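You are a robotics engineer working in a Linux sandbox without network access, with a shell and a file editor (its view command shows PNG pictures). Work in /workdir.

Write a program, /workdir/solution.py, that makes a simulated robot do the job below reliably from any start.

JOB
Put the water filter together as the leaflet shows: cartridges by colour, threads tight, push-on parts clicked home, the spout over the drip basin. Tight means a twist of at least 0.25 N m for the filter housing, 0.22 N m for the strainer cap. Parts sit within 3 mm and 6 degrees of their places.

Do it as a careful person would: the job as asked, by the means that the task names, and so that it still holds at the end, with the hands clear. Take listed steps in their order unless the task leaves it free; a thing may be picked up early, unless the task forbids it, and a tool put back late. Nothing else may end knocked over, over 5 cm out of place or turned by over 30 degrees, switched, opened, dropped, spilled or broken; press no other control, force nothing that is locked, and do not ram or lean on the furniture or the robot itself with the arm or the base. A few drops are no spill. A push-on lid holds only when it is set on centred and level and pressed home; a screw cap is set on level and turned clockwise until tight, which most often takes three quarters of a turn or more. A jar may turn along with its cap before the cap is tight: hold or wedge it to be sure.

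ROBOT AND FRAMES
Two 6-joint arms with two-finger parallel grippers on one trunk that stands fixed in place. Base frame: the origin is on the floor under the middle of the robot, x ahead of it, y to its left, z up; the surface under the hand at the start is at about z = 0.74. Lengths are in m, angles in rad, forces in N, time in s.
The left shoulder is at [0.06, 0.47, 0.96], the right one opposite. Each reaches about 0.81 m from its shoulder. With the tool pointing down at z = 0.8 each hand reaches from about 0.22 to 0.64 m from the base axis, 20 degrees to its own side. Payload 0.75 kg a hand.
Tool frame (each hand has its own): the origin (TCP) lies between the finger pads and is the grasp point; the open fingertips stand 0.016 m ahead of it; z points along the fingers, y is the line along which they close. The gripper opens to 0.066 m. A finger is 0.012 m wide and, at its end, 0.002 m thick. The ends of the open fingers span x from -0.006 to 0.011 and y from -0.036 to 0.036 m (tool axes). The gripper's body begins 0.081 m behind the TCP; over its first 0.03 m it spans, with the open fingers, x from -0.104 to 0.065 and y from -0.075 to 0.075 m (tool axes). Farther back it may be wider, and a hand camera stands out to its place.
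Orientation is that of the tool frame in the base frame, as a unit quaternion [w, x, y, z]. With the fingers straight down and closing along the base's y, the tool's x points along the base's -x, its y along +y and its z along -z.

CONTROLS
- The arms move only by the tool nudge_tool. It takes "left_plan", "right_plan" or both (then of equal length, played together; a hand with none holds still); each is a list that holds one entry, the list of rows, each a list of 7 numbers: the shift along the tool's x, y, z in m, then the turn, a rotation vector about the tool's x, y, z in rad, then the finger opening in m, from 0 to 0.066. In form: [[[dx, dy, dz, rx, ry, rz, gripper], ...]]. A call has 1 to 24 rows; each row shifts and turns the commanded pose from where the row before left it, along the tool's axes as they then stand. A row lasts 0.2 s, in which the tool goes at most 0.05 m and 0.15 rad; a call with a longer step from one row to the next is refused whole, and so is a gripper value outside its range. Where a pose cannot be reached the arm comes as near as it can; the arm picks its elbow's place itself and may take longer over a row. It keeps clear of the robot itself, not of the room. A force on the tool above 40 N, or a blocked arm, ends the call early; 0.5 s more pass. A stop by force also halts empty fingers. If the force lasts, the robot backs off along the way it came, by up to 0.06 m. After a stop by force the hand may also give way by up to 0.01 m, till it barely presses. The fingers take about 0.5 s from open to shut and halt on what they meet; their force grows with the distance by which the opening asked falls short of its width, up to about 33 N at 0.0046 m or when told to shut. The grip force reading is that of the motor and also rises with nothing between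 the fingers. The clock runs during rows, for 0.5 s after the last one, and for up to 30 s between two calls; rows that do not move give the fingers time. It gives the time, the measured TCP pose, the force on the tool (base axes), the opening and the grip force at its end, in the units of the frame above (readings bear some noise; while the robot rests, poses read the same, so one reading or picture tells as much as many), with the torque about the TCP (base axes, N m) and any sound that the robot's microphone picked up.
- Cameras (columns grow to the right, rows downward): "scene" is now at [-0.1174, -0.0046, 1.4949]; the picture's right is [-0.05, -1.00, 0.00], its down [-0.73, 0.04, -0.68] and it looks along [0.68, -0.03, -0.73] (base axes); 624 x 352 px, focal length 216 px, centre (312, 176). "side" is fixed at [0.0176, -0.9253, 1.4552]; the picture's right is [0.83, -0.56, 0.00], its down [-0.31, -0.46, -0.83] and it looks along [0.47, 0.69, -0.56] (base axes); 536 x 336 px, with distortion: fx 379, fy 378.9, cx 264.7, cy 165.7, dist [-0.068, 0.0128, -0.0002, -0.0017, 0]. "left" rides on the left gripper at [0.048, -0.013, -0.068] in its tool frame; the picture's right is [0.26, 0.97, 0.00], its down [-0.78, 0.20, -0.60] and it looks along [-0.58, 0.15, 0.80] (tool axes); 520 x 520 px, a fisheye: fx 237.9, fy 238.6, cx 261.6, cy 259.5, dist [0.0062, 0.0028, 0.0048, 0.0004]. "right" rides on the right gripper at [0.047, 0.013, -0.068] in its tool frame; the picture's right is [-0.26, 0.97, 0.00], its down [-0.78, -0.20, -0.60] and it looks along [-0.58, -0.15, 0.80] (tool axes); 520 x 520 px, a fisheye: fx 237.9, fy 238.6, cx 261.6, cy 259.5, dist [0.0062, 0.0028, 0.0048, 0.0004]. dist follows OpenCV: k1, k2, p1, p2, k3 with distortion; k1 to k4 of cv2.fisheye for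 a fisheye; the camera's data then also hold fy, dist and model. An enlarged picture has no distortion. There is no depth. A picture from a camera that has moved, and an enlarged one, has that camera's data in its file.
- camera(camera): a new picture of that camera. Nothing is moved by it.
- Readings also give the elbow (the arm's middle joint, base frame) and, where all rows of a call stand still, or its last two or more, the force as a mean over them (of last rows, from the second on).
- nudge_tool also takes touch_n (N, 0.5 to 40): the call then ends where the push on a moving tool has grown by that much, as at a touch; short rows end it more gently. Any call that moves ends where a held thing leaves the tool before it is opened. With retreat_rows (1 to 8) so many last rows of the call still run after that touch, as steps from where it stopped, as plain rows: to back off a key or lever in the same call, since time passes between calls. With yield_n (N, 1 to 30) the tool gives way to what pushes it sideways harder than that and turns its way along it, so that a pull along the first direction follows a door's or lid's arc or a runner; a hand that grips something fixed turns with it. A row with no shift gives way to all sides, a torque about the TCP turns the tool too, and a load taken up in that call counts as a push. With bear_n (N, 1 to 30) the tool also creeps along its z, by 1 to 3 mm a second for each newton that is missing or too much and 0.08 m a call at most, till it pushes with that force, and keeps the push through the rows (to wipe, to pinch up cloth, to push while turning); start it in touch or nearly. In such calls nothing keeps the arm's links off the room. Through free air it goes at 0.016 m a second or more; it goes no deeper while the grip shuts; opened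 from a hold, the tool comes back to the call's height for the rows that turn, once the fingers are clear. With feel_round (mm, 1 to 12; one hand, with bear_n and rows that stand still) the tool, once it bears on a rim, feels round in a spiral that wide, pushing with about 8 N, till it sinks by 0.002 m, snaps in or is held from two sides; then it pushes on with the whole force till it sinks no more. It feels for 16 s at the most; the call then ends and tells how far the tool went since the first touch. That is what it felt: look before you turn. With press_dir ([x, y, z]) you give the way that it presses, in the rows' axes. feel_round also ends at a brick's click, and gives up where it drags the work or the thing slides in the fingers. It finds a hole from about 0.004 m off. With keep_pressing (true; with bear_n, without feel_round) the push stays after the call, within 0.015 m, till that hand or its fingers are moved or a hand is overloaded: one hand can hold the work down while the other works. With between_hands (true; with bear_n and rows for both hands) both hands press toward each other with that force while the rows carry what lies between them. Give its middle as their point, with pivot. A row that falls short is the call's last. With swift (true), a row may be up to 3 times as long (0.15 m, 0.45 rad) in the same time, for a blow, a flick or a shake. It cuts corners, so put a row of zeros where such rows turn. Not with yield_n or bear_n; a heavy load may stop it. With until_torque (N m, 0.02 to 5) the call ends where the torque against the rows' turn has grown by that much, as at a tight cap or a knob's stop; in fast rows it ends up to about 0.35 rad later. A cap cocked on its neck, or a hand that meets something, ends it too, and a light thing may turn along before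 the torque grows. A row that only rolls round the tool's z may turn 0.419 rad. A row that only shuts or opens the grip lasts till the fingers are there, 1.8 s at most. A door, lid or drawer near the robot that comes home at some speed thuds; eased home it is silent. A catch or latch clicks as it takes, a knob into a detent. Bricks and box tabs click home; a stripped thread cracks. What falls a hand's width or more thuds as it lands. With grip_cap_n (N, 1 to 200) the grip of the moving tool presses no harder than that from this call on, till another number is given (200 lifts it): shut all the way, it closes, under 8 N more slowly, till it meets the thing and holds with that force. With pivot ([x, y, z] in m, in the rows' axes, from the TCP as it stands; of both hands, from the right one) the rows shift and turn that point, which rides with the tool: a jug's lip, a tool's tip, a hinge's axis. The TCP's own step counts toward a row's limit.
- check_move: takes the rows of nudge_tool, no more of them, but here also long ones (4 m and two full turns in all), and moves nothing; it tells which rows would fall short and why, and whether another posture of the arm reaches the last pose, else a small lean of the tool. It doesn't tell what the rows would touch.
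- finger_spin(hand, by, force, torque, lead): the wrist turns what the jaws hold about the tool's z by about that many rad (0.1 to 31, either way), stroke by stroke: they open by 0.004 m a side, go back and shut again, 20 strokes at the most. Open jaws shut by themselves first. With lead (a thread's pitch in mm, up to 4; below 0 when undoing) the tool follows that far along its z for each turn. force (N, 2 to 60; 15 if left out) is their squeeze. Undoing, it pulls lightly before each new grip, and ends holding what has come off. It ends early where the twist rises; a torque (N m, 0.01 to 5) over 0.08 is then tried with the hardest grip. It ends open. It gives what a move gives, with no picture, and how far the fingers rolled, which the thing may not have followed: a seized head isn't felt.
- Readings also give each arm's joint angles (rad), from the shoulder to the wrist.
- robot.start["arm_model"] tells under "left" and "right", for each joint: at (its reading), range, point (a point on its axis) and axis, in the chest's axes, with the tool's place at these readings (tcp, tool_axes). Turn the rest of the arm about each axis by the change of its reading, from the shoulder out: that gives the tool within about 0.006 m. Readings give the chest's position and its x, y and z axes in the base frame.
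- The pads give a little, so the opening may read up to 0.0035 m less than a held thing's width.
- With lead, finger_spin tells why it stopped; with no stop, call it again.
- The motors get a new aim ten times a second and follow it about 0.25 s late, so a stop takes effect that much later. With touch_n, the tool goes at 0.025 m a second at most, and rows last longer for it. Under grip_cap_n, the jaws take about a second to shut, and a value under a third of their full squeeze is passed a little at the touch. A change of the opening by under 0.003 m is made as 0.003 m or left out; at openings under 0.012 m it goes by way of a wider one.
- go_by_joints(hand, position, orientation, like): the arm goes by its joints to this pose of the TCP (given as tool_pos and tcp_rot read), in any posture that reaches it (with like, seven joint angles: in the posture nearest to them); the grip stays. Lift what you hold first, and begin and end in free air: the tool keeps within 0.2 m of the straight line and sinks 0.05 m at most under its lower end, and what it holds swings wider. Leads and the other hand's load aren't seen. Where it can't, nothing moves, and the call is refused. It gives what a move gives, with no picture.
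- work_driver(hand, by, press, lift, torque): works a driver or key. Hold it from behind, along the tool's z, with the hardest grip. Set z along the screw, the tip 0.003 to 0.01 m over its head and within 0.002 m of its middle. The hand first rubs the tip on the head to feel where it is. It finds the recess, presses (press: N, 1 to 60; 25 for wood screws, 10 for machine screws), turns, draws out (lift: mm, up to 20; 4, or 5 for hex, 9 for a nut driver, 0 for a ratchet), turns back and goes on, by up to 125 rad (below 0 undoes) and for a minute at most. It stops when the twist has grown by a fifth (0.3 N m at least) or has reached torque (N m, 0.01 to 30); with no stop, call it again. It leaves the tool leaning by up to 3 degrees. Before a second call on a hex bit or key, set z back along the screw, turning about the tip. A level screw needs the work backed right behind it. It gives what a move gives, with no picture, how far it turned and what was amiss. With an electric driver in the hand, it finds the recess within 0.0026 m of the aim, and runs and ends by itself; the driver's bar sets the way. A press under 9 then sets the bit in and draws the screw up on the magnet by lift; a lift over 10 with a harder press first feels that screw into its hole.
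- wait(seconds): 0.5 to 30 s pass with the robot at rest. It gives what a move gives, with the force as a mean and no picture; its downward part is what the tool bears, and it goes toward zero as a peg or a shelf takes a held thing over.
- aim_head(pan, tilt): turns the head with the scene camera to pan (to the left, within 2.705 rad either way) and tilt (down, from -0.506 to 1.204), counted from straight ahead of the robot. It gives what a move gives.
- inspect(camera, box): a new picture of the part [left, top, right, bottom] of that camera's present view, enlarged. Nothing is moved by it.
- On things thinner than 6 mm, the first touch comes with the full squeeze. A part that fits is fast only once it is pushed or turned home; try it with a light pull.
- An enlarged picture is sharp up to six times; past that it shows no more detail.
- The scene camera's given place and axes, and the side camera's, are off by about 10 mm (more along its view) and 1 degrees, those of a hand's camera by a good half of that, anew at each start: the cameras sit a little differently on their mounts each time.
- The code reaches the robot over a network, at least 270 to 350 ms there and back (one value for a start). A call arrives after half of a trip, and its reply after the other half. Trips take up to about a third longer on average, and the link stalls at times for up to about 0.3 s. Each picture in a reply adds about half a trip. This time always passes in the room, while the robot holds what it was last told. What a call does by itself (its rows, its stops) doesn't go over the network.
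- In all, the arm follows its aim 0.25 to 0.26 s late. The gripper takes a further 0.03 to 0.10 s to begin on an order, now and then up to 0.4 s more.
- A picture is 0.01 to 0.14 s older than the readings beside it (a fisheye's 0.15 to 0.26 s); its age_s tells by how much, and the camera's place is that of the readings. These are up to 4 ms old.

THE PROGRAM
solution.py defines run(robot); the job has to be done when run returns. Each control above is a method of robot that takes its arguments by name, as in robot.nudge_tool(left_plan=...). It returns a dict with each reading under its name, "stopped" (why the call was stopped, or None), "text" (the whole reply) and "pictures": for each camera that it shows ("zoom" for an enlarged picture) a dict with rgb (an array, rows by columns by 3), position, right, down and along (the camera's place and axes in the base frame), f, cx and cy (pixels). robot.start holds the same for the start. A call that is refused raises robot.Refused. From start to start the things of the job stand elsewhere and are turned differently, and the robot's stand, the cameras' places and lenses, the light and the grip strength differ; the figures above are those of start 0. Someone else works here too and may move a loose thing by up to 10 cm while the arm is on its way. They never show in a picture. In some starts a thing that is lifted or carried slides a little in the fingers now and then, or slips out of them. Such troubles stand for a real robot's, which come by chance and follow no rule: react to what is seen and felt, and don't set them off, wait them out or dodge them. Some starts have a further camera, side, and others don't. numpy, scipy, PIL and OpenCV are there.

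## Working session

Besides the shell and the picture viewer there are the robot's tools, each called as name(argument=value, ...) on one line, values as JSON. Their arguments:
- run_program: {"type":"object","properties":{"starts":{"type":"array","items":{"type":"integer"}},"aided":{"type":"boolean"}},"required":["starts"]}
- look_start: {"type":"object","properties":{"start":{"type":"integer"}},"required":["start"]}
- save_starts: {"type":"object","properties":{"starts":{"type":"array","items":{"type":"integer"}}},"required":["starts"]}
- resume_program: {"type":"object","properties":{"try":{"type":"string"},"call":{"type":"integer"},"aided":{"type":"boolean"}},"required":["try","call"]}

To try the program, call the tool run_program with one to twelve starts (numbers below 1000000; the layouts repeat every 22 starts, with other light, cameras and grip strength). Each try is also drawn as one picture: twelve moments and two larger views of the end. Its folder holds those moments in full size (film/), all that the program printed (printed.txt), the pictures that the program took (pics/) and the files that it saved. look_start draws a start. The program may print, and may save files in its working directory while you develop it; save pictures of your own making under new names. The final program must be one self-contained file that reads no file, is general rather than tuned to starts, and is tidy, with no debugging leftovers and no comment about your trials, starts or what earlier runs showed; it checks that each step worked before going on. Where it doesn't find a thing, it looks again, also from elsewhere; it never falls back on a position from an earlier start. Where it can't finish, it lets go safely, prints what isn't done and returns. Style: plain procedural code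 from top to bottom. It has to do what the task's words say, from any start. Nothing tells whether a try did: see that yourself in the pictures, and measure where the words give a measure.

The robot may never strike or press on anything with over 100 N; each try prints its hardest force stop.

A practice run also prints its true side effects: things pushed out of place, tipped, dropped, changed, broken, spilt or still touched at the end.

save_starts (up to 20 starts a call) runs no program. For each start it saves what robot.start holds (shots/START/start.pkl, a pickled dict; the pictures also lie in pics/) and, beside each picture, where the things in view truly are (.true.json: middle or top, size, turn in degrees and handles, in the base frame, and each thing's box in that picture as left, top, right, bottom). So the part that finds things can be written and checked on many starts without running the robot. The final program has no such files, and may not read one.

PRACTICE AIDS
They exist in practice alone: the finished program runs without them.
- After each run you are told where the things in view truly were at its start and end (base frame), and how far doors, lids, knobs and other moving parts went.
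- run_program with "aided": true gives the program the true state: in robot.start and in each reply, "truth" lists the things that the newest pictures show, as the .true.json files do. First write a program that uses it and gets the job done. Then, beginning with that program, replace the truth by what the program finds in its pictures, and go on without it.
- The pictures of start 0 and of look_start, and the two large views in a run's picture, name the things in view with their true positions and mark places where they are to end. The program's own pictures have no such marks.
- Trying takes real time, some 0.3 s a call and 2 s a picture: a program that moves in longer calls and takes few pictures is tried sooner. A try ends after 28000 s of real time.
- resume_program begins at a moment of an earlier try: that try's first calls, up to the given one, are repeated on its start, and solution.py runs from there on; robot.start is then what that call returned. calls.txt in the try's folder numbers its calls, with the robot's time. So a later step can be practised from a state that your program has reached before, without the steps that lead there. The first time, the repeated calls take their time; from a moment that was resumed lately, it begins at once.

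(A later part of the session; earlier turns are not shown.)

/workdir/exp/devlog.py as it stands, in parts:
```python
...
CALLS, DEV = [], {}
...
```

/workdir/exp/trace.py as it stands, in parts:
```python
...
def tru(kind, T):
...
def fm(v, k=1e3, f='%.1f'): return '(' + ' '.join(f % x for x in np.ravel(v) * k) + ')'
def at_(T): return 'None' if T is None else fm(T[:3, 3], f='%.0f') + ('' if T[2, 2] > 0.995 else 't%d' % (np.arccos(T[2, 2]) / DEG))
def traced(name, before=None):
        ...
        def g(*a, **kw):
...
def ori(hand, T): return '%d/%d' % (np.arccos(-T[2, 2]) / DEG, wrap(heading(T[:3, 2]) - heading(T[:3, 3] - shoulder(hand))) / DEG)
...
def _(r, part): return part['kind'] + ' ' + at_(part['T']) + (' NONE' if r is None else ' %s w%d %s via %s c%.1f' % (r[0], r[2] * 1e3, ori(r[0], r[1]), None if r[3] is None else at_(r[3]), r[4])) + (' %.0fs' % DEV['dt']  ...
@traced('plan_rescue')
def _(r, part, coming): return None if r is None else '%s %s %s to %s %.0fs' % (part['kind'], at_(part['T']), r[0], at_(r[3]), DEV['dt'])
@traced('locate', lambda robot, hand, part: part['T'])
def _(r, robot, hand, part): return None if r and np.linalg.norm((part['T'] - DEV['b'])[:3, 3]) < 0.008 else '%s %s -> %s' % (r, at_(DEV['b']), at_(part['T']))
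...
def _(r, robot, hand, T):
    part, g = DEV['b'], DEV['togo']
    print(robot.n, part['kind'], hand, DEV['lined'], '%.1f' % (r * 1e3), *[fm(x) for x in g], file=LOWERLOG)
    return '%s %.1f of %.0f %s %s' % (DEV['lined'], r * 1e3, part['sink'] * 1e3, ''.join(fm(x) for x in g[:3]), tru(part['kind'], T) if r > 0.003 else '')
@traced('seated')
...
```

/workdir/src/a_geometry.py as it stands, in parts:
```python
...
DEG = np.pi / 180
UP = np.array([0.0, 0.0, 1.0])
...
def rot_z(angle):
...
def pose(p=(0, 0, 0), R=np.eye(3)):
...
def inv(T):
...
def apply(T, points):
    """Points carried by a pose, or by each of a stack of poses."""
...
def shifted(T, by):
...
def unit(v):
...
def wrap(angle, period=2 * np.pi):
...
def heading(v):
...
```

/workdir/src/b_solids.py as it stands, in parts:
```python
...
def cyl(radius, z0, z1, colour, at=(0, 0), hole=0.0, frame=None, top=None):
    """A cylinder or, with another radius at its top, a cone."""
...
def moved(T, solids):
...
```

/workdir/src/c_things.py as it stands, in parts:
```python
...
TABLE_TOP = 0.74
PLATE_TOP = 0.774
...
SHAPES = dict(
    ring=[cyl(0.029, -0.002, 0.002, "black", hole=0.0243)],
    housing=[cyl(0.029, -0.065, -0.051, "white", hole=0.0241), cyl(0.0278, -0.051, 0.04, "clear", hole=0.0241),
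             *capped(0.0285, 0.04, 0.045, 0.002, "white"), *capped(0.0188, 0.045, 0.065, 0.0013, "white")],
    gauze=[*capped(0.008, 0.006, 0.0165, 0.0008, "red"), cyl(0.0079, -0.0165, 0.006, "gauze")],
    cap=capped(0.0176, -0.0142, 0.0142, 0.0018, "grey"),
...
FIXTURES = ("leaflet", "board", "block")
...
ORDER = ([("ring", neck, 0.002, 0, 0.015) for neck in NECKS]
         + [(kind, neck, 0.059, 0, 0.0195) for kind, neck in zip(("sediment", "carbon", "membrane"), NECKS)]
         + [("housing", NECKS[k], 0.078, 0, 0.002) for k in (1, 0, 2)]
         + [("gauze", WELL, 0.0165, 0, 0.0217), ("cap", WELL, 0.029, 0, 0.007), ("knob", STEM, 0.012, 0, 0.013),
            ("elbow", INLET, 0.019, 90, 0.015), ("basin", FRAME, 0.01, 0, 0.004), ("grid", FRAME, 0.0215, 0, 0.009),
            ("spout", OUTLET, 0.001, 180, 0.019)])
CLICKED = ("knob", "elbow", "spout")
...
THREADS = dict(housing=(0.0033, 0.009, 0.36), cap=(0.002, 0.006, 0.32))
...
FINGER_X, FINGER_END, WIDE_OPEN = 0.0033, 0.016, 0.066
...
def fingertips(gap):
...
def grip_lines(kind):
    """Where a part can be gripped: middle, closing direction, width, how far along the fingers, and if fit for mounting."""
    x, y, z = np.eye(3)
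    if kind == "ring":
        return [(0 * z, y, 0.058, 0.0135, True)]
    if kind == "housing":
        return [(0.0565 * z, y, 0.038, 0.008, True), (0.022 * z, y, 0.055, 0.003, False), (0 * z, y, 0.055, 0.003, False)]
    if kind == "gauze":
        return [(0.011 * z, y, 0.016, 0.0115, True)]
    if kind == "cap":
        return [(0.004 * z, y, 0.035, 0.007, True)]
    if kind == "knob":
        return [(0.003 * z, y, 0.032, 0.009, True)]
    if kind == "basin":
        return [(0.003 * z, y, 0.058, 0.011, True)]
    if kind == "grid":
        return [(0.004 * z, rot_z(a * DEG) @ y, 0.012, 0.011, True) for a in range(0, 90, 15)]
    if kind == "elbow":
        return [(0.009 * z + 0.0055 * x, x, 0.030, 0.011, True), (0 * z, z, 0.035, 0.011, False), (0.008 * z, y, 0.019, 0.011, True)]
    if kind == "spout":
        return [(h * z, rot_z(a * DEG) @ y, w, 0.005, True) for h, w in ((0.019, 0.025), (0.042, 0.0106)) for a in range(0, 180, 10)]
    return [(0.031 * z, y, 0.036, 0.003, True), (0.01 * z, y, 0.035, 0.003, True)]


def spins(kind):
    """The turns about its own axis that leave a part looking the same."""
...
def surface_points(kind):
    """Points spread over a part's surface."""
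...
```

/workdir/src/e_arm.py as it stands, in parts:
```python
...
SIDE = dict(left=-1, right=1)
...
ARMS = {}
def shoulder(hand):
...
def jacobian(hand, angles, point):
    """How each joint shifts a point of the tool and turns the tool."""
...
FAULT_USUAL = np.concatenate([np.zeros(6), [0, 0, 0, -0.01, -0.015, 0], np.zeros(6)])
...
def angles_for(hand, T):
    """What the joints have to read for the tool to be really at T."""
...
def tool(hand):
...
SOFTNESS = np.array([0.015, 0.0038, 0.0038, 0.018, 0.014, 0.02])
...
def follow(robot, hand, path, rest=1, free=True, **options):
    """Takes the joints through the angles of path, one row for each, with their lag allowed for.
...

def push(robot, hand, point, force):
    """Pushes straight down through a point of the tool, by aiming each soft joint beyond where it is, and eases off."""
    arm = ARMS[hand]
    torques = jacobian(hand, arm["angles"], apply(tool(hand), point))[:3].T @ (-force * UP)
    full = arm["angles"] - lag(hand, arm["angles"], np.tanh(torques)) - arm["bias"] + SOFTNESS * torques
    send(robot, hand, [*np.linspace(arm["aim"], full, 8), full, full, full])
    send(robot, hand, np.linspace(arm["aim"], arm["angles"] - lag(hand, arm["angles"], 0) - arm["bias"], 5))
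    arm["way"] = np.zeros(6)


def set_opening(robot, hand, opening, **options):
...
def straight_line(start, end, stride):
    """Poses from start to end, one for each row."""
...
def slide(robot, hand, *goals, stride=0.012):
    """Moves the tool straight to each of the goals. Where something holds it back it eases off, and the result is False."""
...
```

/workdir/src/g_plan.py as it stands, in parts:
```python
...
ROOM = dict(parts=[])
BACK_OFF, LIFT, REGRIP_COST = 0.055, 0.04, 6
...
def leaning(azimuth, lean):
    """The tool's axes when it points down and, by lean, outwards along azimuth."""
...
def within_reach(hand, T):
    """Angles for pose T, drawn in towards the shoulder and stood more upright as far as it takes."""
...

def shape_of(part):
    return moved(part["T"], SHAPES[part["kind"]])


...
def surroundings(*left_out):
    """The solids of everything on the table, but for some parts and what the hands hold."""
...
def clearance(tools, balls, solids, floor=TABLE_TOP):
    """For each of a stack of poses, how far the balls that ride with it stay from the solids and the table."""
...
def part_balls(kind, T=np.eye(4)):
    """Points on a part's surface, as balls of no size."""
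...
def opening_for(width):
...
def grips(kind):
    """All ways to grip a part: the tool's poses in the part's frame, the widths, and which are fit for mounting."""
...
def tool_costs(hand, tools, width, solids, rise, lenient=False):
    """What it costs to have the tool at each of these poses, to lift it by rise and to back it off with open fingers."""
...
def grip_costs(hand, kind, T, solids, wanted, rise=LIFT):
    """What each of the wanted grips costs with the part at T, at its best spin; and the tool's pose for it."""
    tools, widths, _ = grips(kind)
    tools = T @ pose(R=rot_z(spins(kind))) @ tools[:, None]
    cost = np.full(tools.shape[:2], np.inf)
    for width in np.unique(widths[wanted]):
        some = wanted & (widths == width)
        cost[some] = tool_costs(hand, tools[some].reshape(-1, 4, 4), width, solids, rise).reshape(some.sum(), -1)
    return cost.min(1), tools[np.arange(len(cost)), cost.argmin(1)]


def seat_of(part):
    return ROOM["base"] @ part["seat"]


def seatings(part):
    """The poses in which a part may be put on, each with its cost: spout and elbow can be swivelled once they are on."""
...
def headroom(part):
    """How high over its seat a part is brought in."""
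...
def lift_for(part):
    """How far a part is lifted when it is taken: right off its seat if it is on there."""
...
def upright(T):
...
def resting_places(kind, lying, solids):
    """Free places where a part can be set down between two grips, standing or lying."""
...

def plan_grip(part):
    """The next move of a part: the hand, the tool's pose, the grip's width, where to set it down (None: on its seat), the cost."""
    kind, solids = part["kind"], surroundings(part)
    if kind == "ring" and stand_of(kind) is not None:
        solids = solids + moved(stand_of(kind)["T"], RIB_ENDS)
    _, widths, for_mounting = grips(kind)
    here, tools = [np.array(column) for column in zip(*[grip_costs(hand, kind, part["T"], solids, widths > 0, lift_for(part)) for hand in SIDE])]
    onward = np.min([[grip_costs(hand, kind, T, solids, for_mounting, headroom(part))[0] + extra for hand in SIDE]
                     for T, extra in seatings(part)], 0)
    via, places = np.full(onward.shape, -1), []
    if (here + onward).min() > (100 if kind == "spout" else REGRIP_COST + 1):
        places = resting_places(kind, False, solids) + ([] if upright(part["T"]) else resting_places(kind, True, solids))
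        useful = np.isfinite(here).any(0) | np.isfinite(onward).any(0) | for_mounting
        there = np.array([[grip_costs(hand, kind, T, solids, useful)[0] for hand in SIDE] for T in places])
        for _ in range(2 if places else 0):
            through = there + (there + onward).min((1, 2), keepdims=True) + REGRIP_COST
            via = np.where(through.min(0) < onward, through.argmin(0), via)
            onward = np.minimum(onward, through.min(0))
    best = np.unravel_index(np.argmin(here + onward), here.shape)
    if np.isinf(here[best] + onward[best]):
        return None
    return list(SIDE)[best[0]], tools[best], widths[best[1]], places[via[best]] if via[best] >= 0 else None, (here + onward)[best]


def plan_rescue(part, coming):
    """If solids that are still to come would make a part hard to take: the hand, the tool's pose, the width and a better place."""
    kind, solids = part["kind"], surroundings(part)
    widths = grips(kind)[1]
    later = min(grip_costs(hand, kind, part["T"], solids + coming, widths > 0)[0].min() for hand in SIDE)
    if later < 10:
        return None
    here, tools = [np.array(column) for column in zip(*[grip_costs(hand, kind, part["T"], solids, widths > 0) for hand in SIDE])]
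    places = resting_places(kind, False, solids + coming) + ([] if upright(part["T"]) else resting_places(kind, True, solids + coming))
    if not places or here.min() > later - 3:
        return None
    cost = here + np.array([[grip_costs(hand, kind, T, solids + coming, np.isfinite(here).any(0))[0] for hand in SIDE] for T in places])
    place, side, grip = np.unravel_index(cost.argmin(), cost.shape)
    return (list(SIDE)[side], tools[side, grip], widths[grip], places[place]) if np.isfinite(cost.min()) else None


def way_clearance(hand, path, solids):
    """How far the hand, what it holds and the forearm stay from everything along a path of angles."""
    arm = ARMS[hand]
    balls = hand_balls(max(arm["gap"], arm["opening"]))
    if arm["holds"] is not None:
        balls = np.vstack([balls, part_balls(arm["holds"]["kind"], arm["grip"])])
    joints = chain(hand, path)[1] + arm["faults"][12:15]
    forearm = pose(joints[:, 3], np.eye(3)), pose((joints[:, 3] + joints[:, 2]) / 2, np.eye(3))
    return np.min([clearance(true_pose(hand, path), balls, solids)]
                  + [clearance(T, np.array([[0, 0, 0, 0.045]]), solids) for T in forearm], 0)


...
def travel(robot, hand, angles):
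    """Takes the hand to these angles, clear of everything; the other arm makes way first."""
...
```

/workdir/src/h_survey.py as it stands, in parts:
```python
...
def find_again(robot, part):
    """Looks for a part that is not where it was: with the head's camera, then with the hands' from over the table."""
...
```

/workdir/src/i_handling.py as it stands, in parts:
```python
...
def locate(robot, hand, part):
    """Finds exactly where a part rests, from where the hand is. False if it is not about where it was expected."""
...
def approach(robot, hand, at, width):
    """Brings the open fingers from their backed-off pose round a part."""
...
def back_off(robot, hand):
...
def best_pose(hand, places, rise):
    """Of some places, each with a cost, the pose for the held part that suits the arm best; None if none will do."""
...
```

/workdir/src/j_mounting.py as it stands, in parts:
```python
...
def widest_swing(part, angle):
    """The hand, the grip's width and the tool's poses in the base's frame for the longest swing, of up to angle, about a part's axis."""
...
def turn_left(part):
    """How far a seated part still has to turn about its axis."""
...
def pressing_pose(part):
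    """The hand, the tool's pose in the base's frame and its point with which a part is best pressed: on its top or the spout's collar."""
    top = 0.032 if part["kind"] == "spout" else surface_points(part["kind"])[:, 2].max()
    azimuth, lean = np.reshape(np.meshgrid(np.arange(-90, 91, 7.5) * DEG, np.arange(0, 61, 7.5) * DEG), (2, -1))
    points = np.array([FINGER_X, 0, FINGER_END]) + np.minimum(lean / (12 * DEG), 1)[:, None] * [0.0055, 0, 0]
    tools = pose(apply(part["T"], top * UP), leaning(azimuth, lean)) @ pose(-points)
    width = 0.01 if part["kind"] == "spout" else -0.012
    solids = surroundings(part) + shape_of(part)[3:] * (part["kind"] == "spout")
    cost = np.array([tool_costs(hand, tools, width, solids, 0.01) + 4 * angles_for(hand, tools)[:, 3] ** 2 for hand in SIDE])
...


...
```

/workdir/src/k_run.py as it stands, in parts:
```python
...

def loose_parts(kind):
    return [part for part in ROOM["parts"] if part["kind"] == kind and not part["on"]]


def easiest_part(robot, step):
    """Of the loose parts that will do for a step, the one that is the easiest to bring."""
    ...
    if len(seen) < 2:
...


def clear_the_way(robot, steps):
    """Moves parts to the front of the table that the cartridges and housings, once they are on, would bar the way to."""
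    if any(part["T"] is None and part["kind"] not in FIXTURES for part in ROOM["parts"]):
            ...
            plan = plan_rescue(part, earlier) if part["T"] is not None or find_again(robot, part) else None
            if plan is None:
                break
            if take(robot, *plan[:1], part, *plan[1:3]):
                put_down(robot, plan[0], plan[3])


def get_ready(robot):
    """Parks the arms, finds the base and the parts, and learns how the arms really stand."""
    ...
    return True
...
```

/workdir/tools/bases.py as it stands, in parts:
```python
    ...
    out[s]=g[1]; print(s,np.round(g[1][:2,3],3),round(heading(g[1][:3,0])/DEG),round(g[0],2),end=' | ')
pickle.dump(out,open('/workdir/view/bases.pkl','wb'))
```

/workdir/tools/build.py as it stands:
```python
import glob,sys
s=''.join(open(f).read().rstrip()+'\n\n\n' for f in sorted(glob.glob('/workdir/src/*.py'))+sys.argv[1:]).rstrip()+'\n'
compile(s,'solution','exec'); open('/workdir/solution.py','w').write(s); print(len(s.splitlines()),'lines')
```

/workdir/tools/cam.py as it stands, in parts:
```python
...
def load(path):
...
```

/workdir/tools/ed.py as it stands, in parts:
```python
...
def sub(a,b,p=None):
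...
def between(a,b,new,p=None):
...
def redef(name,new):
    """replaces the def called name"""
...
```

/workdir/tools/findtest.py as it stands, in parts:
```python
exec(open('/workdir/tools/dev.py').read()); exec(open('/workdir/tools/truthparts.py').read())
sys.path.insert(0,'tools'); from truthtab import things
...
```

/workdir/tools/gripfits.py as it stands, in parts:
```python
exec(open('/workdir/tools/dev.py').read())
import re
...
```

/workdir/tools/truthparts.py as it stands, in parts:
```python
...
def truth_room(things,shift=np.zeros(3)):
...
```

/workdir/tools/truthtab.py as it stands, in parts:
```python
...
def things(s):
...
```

```bash
cd /workdir; cat > src/ia_freeing.py <<'EOF'
# ---------------------------------------------------------------- getting at parts that can't be gripped where they are

DRAWING_FORCE = 5


def least_cost(part, solids):
    """What the easiest grip on a part costs among these solids."""
    return min(grip_costs(hand, part["kind"], part["T"], solids, True)[0].min() for hand in SIDE)


def shift_part(robot, part, coming=()):
    """Moves a part to a free place where it can be taken even when more solids have come. False if there is no way to."""
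    kind, solids = part["kind"], surroundings(part)
    here, tools = take_costs(part, solids)
    places = places_for(part, [*solids, *coming]) if np.isfinite(here).any() else []
    cost = np.array([here + [grip_costs(hand, kind, T, [*solids, *coming], np.isfinite(here).any(0))[0] for hand in SIDE] for T in places])
    if not np.isfinite(cost).any():
        return False
    place, side, grip = np.unravel_index(cost.argmin(), cost.shape)
    if take(robot, list(SIDE)[side], part, tools[side, grip], grips(kind)[1][grip]):
        put_down(robot, list(SIDE)[side], places[place])
    return True


def in_the_way(part):
    """The loose parts that bar the grip which would be the easiest on a part without them."""
    others = [other for other in loose_parts() if other is not part and other["T"] is not None]
    cost, tools = take_costs(part, surroundings(part, *others))
    side, grip = np.unravel_index(cost.argmin(), cost.shape)
    hand, at, width = list(SIDE)[side], tools[side, grip], grips(part["kind"])[1][grip]
    return [other for other in others if np.isfinite(cost.min()) and np.isinf(tool_costs(hand, at[None], width, shape_of(other), LIFT)[0])]


def touching(place):
    """The tool's poses in which the lowest corner of its fingertips is at a place, and that corner for each."""
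    azimuth, lean = np.reshape(np.meshgrid(np.arange(-90, 91, 7.5) * DEG, np.arange(0, 68, 7.5) * DEG), (2, -1))
    corners = np.array([FINGER_X, 0, FINGER_END]) + np.minimum(lean / (12 * DEG), 1)[:, None] * [0.0055, 0, 0]
    return pose(place, leaning(azimuth, lean)) @ pose(-corners), corners


def plan_drawing(part):
    """How a part is best drawn along the table: the hand, the tool's pose, the width to pinch it at (0: to press on it), the shift."""
    kind, solids = part["kind"], surroundings(part)
    points = apply(part["T"], surface_points(kind))
    width = 0.048 if np.ptp(points, axis=0).max() < 0.045 else 0
    touches = [points.mean(0) - 0.003 * UP] if width else [[*apply(part["T"], z * UP)[:2], points[:, 2].max()] for z in (-0.03, 0, 0.03)]
    tools = np.vstack([touching(place)[0] for place in touches])
    best = (np.inf, None)
    for hand in SIDE:
        here = tool_costs(hand, tools, width, solids, 0.02, True)
        for shift in rot_z(np.arange(0, 360, 20) * DEG)[..., 0] * 0.04 if np.isfinite(here.min()) else ():
            after = shifted(part["T"], shift)
            if clearance(np.array([after, shifted(after, -shift / 2)]), part_balls(kind), solids, -1).min() > 0.004:
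                cost = here + tool_costs(hand, shifted(tools, shift), width, solids, 0.02, True)
                total = 0.2 * cost.min() + min(least_cost(dict(part, T=after), solids), 12) + 200 * np.linalg.norm(after[:3, 3] - shoulder(hand))
                best = min(best, (total, (hand, tools[cost.argmin()], width, shift)), key=lambda option: option[0])
    return best[1]


def draw(robot, part):
    """Draws a part along the table: pinched if it is small, else sliding or rolling under the fingertips. False if there is no way to."""
    plan, expected = plan_drawing(part), part["T"]
    if plan is None:
        return False
    hand, at, width, shift = plan
    ARMS[hand]["opening"] = WIDE_OPEN
    travel(robot, hand, within_reach(hand, at @ pose([0, 0, -BACK_OFF])))
    if locate(robot, hand, part):
        at = shifted(at, (part["T"] - expected)[:3, 3])
        approach(robot, hand, shifted(at, 0.005 * UP * (not width)), width)
        if width:
            set_opening(robot, hand, 0, grip_cap_n=200)
        path = angles_for(hand, np.vstack([[at] * 3, straight_line(at, shifted(at, shift), 0.004)]))
        path = path + SOFTNESS * torques_for(hand, np.array([FINGER_X, 0, FINGER_END]), 0 if width else DRAWING_FORCE)
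        if not np.isnan(path).any():
            follow(robot, hand, path, free=False)
        set_opening(robot, hand, opening_for(width))
        slide(robot, hand, shifted(tool(hand), 0.025 * UP), stride=0.006)
        ARMS[hand]["opening"] = WIDE_OPEN
        back_off(robot, hand)
        part["T"] = shifted(part["T"], 0.6 * shift)
        locate(robot, hand, part)
    return True


def free_up(robot, part):
    """Makes one move towards being able to grip a part. False if there is none."""
    return any(shift_part(robot, other) for other in in_the_way(part)) or draw(robot, part)


def barred(part, gone, coming):
    """Whether a part will be much harder to take than now, if at all, once some parts are gone and some solids have come."""
    later = least_cost(part, surroundings(part, *gone) + coming)
    return later > 10 and later >= least_cost(part, surroundings(part)) + 3


def clear_the_way(robot, steps):
    """Moves parts to the front of the table that the cartridges and housings, once they are on, would bar the way to."""
    if any(part["T"] is None for part in loose_parts()):
        survey(robot)
    for last in {step[0]: k for k, step in enumerate(steps[:-1])}.values():
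        gone = [part for step in steps[:last] for part in loose_parts(step[0])]
        coming = [solid for kind, place, height, _, _ in steps[:last] if height > 0.05
                  for solid in moved(ROOM["base"] @ pose([*place, height]), SHAPES[kind])]
        for part in loose_parts(steps[last][0]):
            for _ in range(6 * bool(coming)):
                if part["T"] is None and not find_again(robot, part) or not barred(part, gone, coming):
                    break
                if not (shift_part(robot, part, coming) or free_up(robot, part)):
                    break
EOF
cat > /tmp/e2.py <<'EOF'
exec(open('/workdir/tools/ed.py').read())
G='/workdir/src/g_plan.py'; K='/workdir/src/k_run.py'
between('def plan_rescue(','def way_clearance(','',G)
between('def clear_the_way(','def get_ready(','',K)
between('def loose_parts(','def easiest_part(','',K)
sub('def shape_of(part):','''def loose_parts(kind=None):
    return [part for part in ROOM["parts"] if kind in (None, part["kind"]) and not part["on"] and part["kind"] not in FIXTURES]


def shape_of(part):''')
sub('def seat_of(part):','''def take_costs(part, solids):
    """What each grip on a part costs each hand where the part is, and the tool's poses for them."""
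    return map(np.array, zip(*[grip_costs(hand, part["kind"], part["T"], solids, True, lift_for(part)) for hand in SIDE]))


def seat_of(part):''')
sub('''    cost = np.full(tools.shape[:2], np.inf)
    for width in np.unique(widths[wanted]):''','''    cost = np.full(tools.shape[:2], np.inf)
    for width in np.unique(widths[wanted & (widths > 0)]):''')
sub('''    here, tools = [np.array(column) for column in zip(*[grip_costs(hand, kind, part["T"], solids, widths > 0, lift_for(part)) for hand in SIDE])]
''','''    here, tools = take_costs(part, solids)
    if np.isinf(here.min()):
        return None
''')
sub('''        places = resting_places(kind, False, solids) + ([] if upright(part["T"]) else resting_places(kind, True, solids))
''','''        places = places_for(part, solids)
''')
sub('def plan_grip(part):','''def places_for(part, solids):
    """Free places for a part: standing, and also lying if it lies now or can't stand."""
    standing = resting_places(part["kind"], False, solids)
    return standing + ([] if standing and upright(part["T"]) else resting_places(part["kind"], True, solids))


def plan_grip(part):''')
sub('''        if plan is None:
            return False
        hand, at, width, place, _ = plan''','''        if plan is None:
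            if free_up(robot, part):
                continue
            return False
        hand, at, width, place, _ = plan''')
sub('''def push(robot, hand, point, force):''','''def torques_for(hand, point, force):
    """The joints' torques for a push straight down through a point of the tool."""
    return jacobian(hand, ARMS[hand]["angles"], apply(tool(hand), point))[:3].T @ (-force * UP)


def push(robot, hand, point, force):''')
sub('''    arm = ARMS[hand]
    torques = jacobian(hand, arm["angles"], apply(tool(hand), point))[:3].T @ (-force * UP)
''','''    arm, torques = ARMS[hand], torques_for(hand, point, force)
''')
sub('''    azimuth, lean = np.reshape(np.meshgrid(np.arange(-90, 91, 7.5) * DEG, np.arange(0, 61, 7.5) * DEG), (2, -1))
    points = np.array([FINGER_X, 0, FINGER_END]) + np.minimum(lean / (12 * DEG), 1)[:, None] * [0.0055, 0, 0]
    tools = pose(apply(part["T"], top * UP), leaning(azimuth, lean)) @ pose(-points)
''','''    tools, points = touching(apply(part["T"], top * UP))
''')
sub('''        return [(0.0565 * z, y, 0.038, 0.008, True), (0.022 * z, y, 0.055, 0.003, False), (0 * z, y, 0.055, 0.003, False)]''',
'''        return [(0.0565 * z, y, 0.038, 0.008, True)] + [(h * z, y, 0.055, 0.003, False) for h in (0.022, 0, -0.035)]''')
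sub('''    return [(0.031 * z, y, 0.036, 0.003, True), (0.01 * z, y, 0.035, 0.003, True)]''',
'''    return [(0.031 * z, y, 0.036, 0.003, True), (0.01 * z, y, 0.035, 0.003, True), (-0.025 * z, y, 0.036, 0.006, False)]''')
EOF
python3 /tmp/e2.py
cat > tools/plantest.py <<'EOF'
exec(open('/workdir/tools/dev.py').read()); exec(open('/workdir/tools/truthparts.py').read())
sys.path.insert(0,'tools'); from truthtab import things
import time
for h in SIDE: ARMS[h]=dict(faults=FAULT_USUAL,holds=None)
bases=pickle.load(open('/workdir/view/bases.pkl','rb'))
d=lambda hand,T:'%d/%d'%(np.arccos(-T[2,2])/DEG,wrap(heading(T[:3,2])-heading(T[:3,3]-shoulder(hand)))/DEG)+('' if T[2,0]<0.01 else '^')
def survey(robot): pass
def take(robot,hand,part,at,width):
    print('   shift',part['kind'],np.round(part['T'][:2,3],2),hand,d(hand,at),end=''); ARMS[hand]['part']=part; return True
def put_down(robot,hand,place):
    print(' to',np.round(place[:3,3],2)); ARMS[hand]['part']['T']=place
def draw(robot,part):
    t0=time.time(); p=plan_drawing(part); print('   draw',part['kind'],np.round(part['T'][:2,3],2),'NONE' if p is None else (p[0],d(p[0],p[1]),p[2],np.round(p[3][:2],3)),'%.0fs'%(time.time()-t0))
    if p is not None: part['T']=shifted(part['T'],p[3]*(1 if p[2] else 0.5))
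    return p is not None
for s in map(int,sys.argv[2:]):
    ROOM['base']=pose([*bases[s][:2,3],PLATE_TOP],bases[s][:3,:3]); truth_room(things(s)); print('--- layout',s,np.round(ROOM['base'][:2,3],2),len(ROOM['parts']),flush=True)
    for i,job in enumerate(ORDER):
        if not loose_parts(job[0]): print('missing',job[0]); continue
        t0=time.time()
        if i in (3,6): clear_the_way(None,ORDER[i:])
        part=easiest_part(None,job); line=job[0].ljust(9)+'%.2f,%.2f'%tuple(part['T'][:2,3]); worst=0
        for k in range(9):
            plan=plan_grip(part)
            if plan is None:
                if k<8 and free_up(None,part): continue
                line+=' NO PLAN'; worst=99; break
            hand,T,w,place,_=plan; c1=tool_costs(hand,T[None],w,surroundings(part),LIFT)[0]
            ARMS[hand].update(holds=part,grip=inv(T)@part['T'],width=w); rise=headroom(part) if place is None else LIFT
            goal=best_pose(hand,seatings(part) if place is None else [(place,0)],rise); T2=goal@inv(ARMS[hand]['grip']); c2=tool_costs(hand,T2[None],w,surroundings(),rise)[0]; ARMS[hand]['holds']=None
            line+=' | %s w%d %s (%.1f) > %s (%.1f)'%(hand[0],w*1e3,d(hand,T),c1,d(hand,T2),c2)+('' if place is None else ' @%.2f,%.2f'%tuple(place[:2,3])); worst=max(worst,c1,c2)
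            part['T']=goal
            if place is None: break
        if worst==99: part['T']=seat_of(part)
        while len(spins(job[0]))==1 and abs(turn_left(part))>0.04:
            p=widest_swing(part,turn_left(part)); line+=' swivel %d:'%(turn_left(part)/DEG)+('NONE' if p is None else '%d %s'%(len(p[2])-1,d(p[0],ROOM['base']@p[2][0])))
            if p is None: worst=99; break
            part['T']=ROOM['base']@p[2][-1]@inv(ROOM['base']@p[2][0])@part['T']
        part['T']=seat_of(part); part['on']=True
        if job[0] in THREADS:
            p=widest_swing(part,-144*DEG); line+=' swing '+('NONE' if p is None else '%s %d %s'%(p[0][0],8*(len(p[2])-1),d(p[0],ROOM['base']@p[2][0]))); worst=max(worst,99*(p is None or len(p[2])<6))
        if job[0] in CLICKED:
            p=pressing_pose(part); line+=' press '+('NONE' if p is None else p[0][0]+' '+d(p[0],ROOM['base']@p[1])); worst=max(worst,99*(p is None))
        if worst>float(sys.argv[1]): print(line,' %.0fs'%(time.time()-t0),flush=True)
EOF
(timeout 570 python3 tools/plantest.py 8 0 1 2 5 > /tmp/pt1.txt 2>&1 &) ; timeout 560 python3 tools/plantest.py 8 10 14 16 7 > /tmp/pt2.txt 2>&1; sleep 15; cut -c1-190 /tmp/pt1.txt /tmp/pt2.txt
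```

```text
--- layout 0 [ 0.56 -0.02] 19
   draw housing [0.8  0.44] ('left', '45/12', 0, array([-0.04,  0.  ])) 1s
   draw housing [0.78 0.44] ('left', '37/-2', 0, array([-0.04,  0.  ])) 2s
--- layout 1 [ 0.57 -0.02] 19
   shift membrane [0.55 0.17] left 7/2 to [0.54 0.18 0.78]
   shift membrane [0.54 0.18] left 7/1 to [0.54 0.18 0.78]
   shift membrane [0.54 0.18] left 7/1 to [0.54 0.18 0.78]
   shift membrane [0.54 0.18] left 7/1 to [0.54 0.18 0.78]
   shift membrane [0.54 0.18] left 7/1 to [0.54 0.18 0.78]
   shift membrane [0.54 0.18] left 7/1 to [0.54 0.18 0.78]
   draw elbow [0.68 0.18] ('left', '29/2', 0.048, array([-0.038,  0.014])) 1s
--- layout 2 [ 0.55 -0.08] 19
   draw elbow [0.72 0.18] NONE 0s
   draw elbow [0.72 0.18] ('left', '45/8', 0.048, array([-0.038,  0.014])) 0s
--- layout 5 [0.56 0.09] 19
   draw elbow [0.75 0.53] ('left', '37/-19', 0.048, array([-0.038,  0.014])) 1s
--- layout 10 [ 0.55 -0.06] 19
   shift spout [ 0.67 -0.4 ] right 52/-27 to [ 0.27 -0.    0.75]
--- layout 14 [0.54 0.1 ] 19
   shift spout [ 0.67 -0.23] right 45/-17 to [ 0.24 -0.    0.75]
--- layout 16 [ 0.57 -0.08] 19
--- layout 7 [0.55 0.05] 19
```

```bash
cd /workdir; cat > /tmp/e3.py <<'EOF'
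exec(open('/workdir/tools/ed.py').read())
redef('in_the_way','''
def make_room(robot, part, others):
    """Moves aside one of these other parts that bars the grip which would be the easiest on a part without them. False if none does."""
    cost, tools = take_costs(part, surroundings(part, *others))
    side, grip = np.unravel_index(cost.argmin(), cost.shape)
    hand, at, width = list(SIDE)[side], tools[side, grip], grips(part["kind"])[1][grip]
    kept_free = [cyl(0.11, TABLE_TOP, TABLE_TOP + 0.02, "unknown", apply(at, -0.08 * UP)[:2])]
    return np.isfinite(cost.min()) and any(shift_part(robot, other, kept_free) for other in others
                                           if np.isinf(tool_costs(hand, at[None], width, shape_of(other), LIFT)[0]))
''')
redef('plan_drawing','''
def plan_drawing(part, solids):
    """How to draw a part to where it can be gripped, or nearer: the hand, the tool's pose, the pinch's width (0: pressed on), the shift."""
    points = apply(part["T"], surface_points(part["kind"]))
    width = 0.048 if np.ptp(points, axis=0).max() < 0.045 else 0
    places = [points.mean(0) - 0.003 * UP] if width else [[*apply(part["T"], z * UP)[:2], points[:, 2].max()] for z in (-0.03, 0, 0.03)]
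    tools, best = np.vstack([touching(place)[0] for place in places]), (np.inf, None)
    for hand in SIDE:
        here, outward = tool_costs(hand, tools, width, solids, 0.02, True), (part["T"][:3, 3] - shoulder(hand)) * [1, 1, 0]
        for shift in rot_z(np.arange(0, 360, 20) * DEG)[..., 0] * 0.04 if np.isfinite(here.min()) else ():
            if clearance(shifted(part["T"], np.outer([0.5, 1], shift)), part_balls(part["kind"]), solids, -1).min() > 0.004:
                cost = here + tool_costs(hand, shifted(tools, shift), width, solids, 0.02, True)
                gain = -shift @ unit(outward) * (np.linalg.norm(outward) > 0.62)
                then = min(least_cost(dict(part, T=shifted(part["T"], shift)), solids), 15 if gain > 0.02 else np.inf)
                best = min(best, (0.2 * cost.min() + then - 200 * gain, (hand, tools[cost.argmin()], width, shift)), key=lambda way: way[0])
    return best[1]
''')
sub('plan, expected = plan_drawing(part), part["T"]','plan, expected = plan_drawing(part, surroundings(part)), part["T"]')
redef('free_up','''
def free_up(robot, part):
    """Makes one move towards being able to grip a part; False if there is none. The spout can't stand, so it is the last to be moved."""
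    others = [other for other in loose_parts() if other is not part and other["T"] is not None]
    return (make_room(robot, part, [other for other in others if other["kind"] != "spout"]) or draw(robot, part)
            or make_room(robot, part, others))
''')
redef('barred','''
def barred(part, coming):
    """Whether solids that are to come would make a part much harder to get at, other loose parts aside."""
    solids = surroundings(*loose_parts())
    now, later = least_cost(part, solids), least_cost(part, solids + coming)
    return later > max(10, now + 3) if np.isfinite(now) else plan_drawing(part, solids + coming) is None
''')
redef('clear_the_way','''
def clear_the_way(robot, steps):
    """Moves to the front of the table those parts that the tall parts of these steps, once they are on, would bar the way to."""
    if any(part["T"] is None for part in loose_parts()):
        survey(robot)
    for part in loose_parts():
        coming = [solid for kind, place, height, _, _ in steps[:-1 if part["kind"] == steps[-1][0] else None]
                  for solid in moved(ROOM["base"] @ pose([*place, height]), SHAPES[kind])]
        for _ in range(6 * (part["kind"] not in ("spout", steps[0][0]) or part["kind"] == "housing")):
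            if part["T"] is None and not find_again(robot, part) or not barred(part, coming):
                break
            if not (shift_part(robot, part, coming) or free_up(robot, part)):
                break
''')
sub('clear_the_way(robot, steps)\n            if','clear_the_way(robot, steps[:3])\n            if')
sub('clear_the_way(None,ORDER[i:])','clear_the_way(None,ORDER[i:i+3])','tools/plantest.py')
sub('p=plan_drawing(part)','p=plan_drawing(part,surroundings(part))','tools/plantest.py')
EOF
python3 /tmp/e3.py
(timeout 570 python3 tools/plantest.py 8 0 1 2 5 > /tmp/pt1.txt 2>&1 &) ; timeout 560 python3 tools/plantest.py 8 10 14 13 9 > /tmp/pt2.txt 2>&1; sleep 15; cut -c1-190 /tmp/pt1.txt /tmp/pt2.txt
```

```text
--- layout 0 [ 0.56 -0.02] 19
   draw housing [0.8  0.44] ('left', '45/12', 0, array([-0.04,  0.  ])) 1s
   draw housing [0.78 0.44] ('left', '37/-2', 0, array([-0.04,  0.  ])) 2s
--- layout 1 [ 0.57 -0.02] 19
   shift membrane [0.55 0.17] left 7/2 to [0.39 0.03 0.78]
   shift elbow [0.68 0.18] left 46/34 to [ 0.36 -0.12  0.75]
--- layout 2 [ 0.55 -0.08] 19
   draw elbow [0.72 0.18] ('left', '45/-13', 0.048, array([-0.038,  0.014])) 0s
--- layout 5 [0.56 0.09] 19
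   draw elbow [0.75 0.53] ('left', '37/-19', 0.048, array([-0.04,  0.  ])) 1s
--- layout 10 [ 0.55 -0.06] 19
   draw basin [ 0.72 -0.56] ('right', '29/23', 0, array([-0.038, -0.014])) 2s
--- layout 14 [0.54 0.1 ] 19
   draw knob [ 0.75 -0.26] NONE 0s
   shift spout [ 0.67 -0.23] right 45/-17 to [ 0.24 -0.    0.75]
--- layout 13 [ 0.53 -0.02] 19
   shift membrane [0.68 0.04] left 59/-12 to [ 0.27 -0.03  0.78]
elbow    0.66,0.33 | l w30 23/40 (0.8) > 23/-73 (0.7) @0.33,-0.00 | l w30 28/106 (1.8) > 67/-41^ (8.0) swivel -90:12 22/48 press l 0/45  10s
--- layout 9 [0.54 0.01] 19
```

```bash
cd /workdir; cat > /tmp/e4.py <<'EOF'
exec(open('/workdir/tools/ed.py').read())
redef('clear_the_way','''
def clear_the_way(robot, steps):
    """Moves to the front of the table those parts that the cartridges and housings, once they are on, would bar the way to."""
    if any(part["T"] is None for part in loose_parts()):
        survey(robot)
    for part in [part for part in loose_parts() if part["kind"] != "spout"]:
        its_turn = max(k for k, step in enumerate(steps) if step[0] == part["kind"])
        coming = [solid for kind, place, height, _, _ in steps[:its_turn] if height > 0.05
                  for solid in moved(ROOM["base"] @ pose([*place, height]), SHAPES[kind])]
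        for _ in range(6 if coming else 0):
            if part["T"] is None and not find_again(robot, part) or not barred(part, coming):
                break
            if not (shift_part(robot, part, coming) or free_up(robot, part)):
                break
''')
sub('clear_the_way(robot, steps[:3])\n            if','clear_the_way(robot, steps)\n            if')
sub('clear_the_way(None,ORDER[i:i+3])','clear_the_way(None,ORDER[i:])','tools/plantest.py')
T='/workdir/exp/trace.py'
between("@traced('plan_rescue')","@traced('locate'","""@traced('shift_part', lambda robot, part, *a: part['T'])
def _(r, robot, part, *a): return '%s %s %s -> %s' % (r, part['kind'], at_(DEV['b']), at_(part['T']))
@traced('plan_drawing')
def _(r, part, solids): DEV['drawing'] = 'NONE' if r is None else '%s %s w%d %s' % (r[0], ori(r[0], r[1]), r[2] * 1e3, fm(r[3][:2], f='%.0f'))
@traced('draw', lambda robot, part: (part['T'], tru(part['kind'], part['T'])))
def _(r, robot, part): return '%s %s %s %s -> %s %s' % (part['kind'], DEV['drawing'], at_(DEV['b'][0]), DEV['b'][1], at_(part['T']), tru(part['kind'], DEV['b'][0]))
""",T)
sub("for x in g[:3]), tru","for x in g[:2] + g[2:][-1:]), tru",T)
EOF
python3 /tmp/e4.py
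(timeout 570 python3 tools/plantest.py 8 0 1 > /tmp/pt1.txt 2>&1 &) ; timeout 560 python3 tools/plantest.py 8 9 12  > /tmp/pt2.txt 2>&1; sleep 15; cut -c1-190 /tmp/pt1.txt /tmp/pt2.txt; python3 tools/build.py exp/devlog.py exp/trace.py; python3 -m pyflakes solution.py 2>/dev/null | head
```

```text
--- layout 0 [ 0.56 -0.02] 19
   draw housing [0.8  0.44] ('left', '45/12', 0, array([-0.04,  0.  ])) 1s
   draw housing [0.78 0.44] ('left', '37/-2', 0, array([-0.04,  0.  ])) 2s
--- layout 1 [ 0.57 -0.02] 19
   shift membrane [0.55 0.17] left 7/2 to [0.39 0.03 0.78]
   shift elbow [0.68 0.18] left 46/34 to [ 0.36 -0.12  0.75]
--- layout 9 [0.54 0.01] 19
--- layout 12 [0.57 0.02] 19
2405 lines
```

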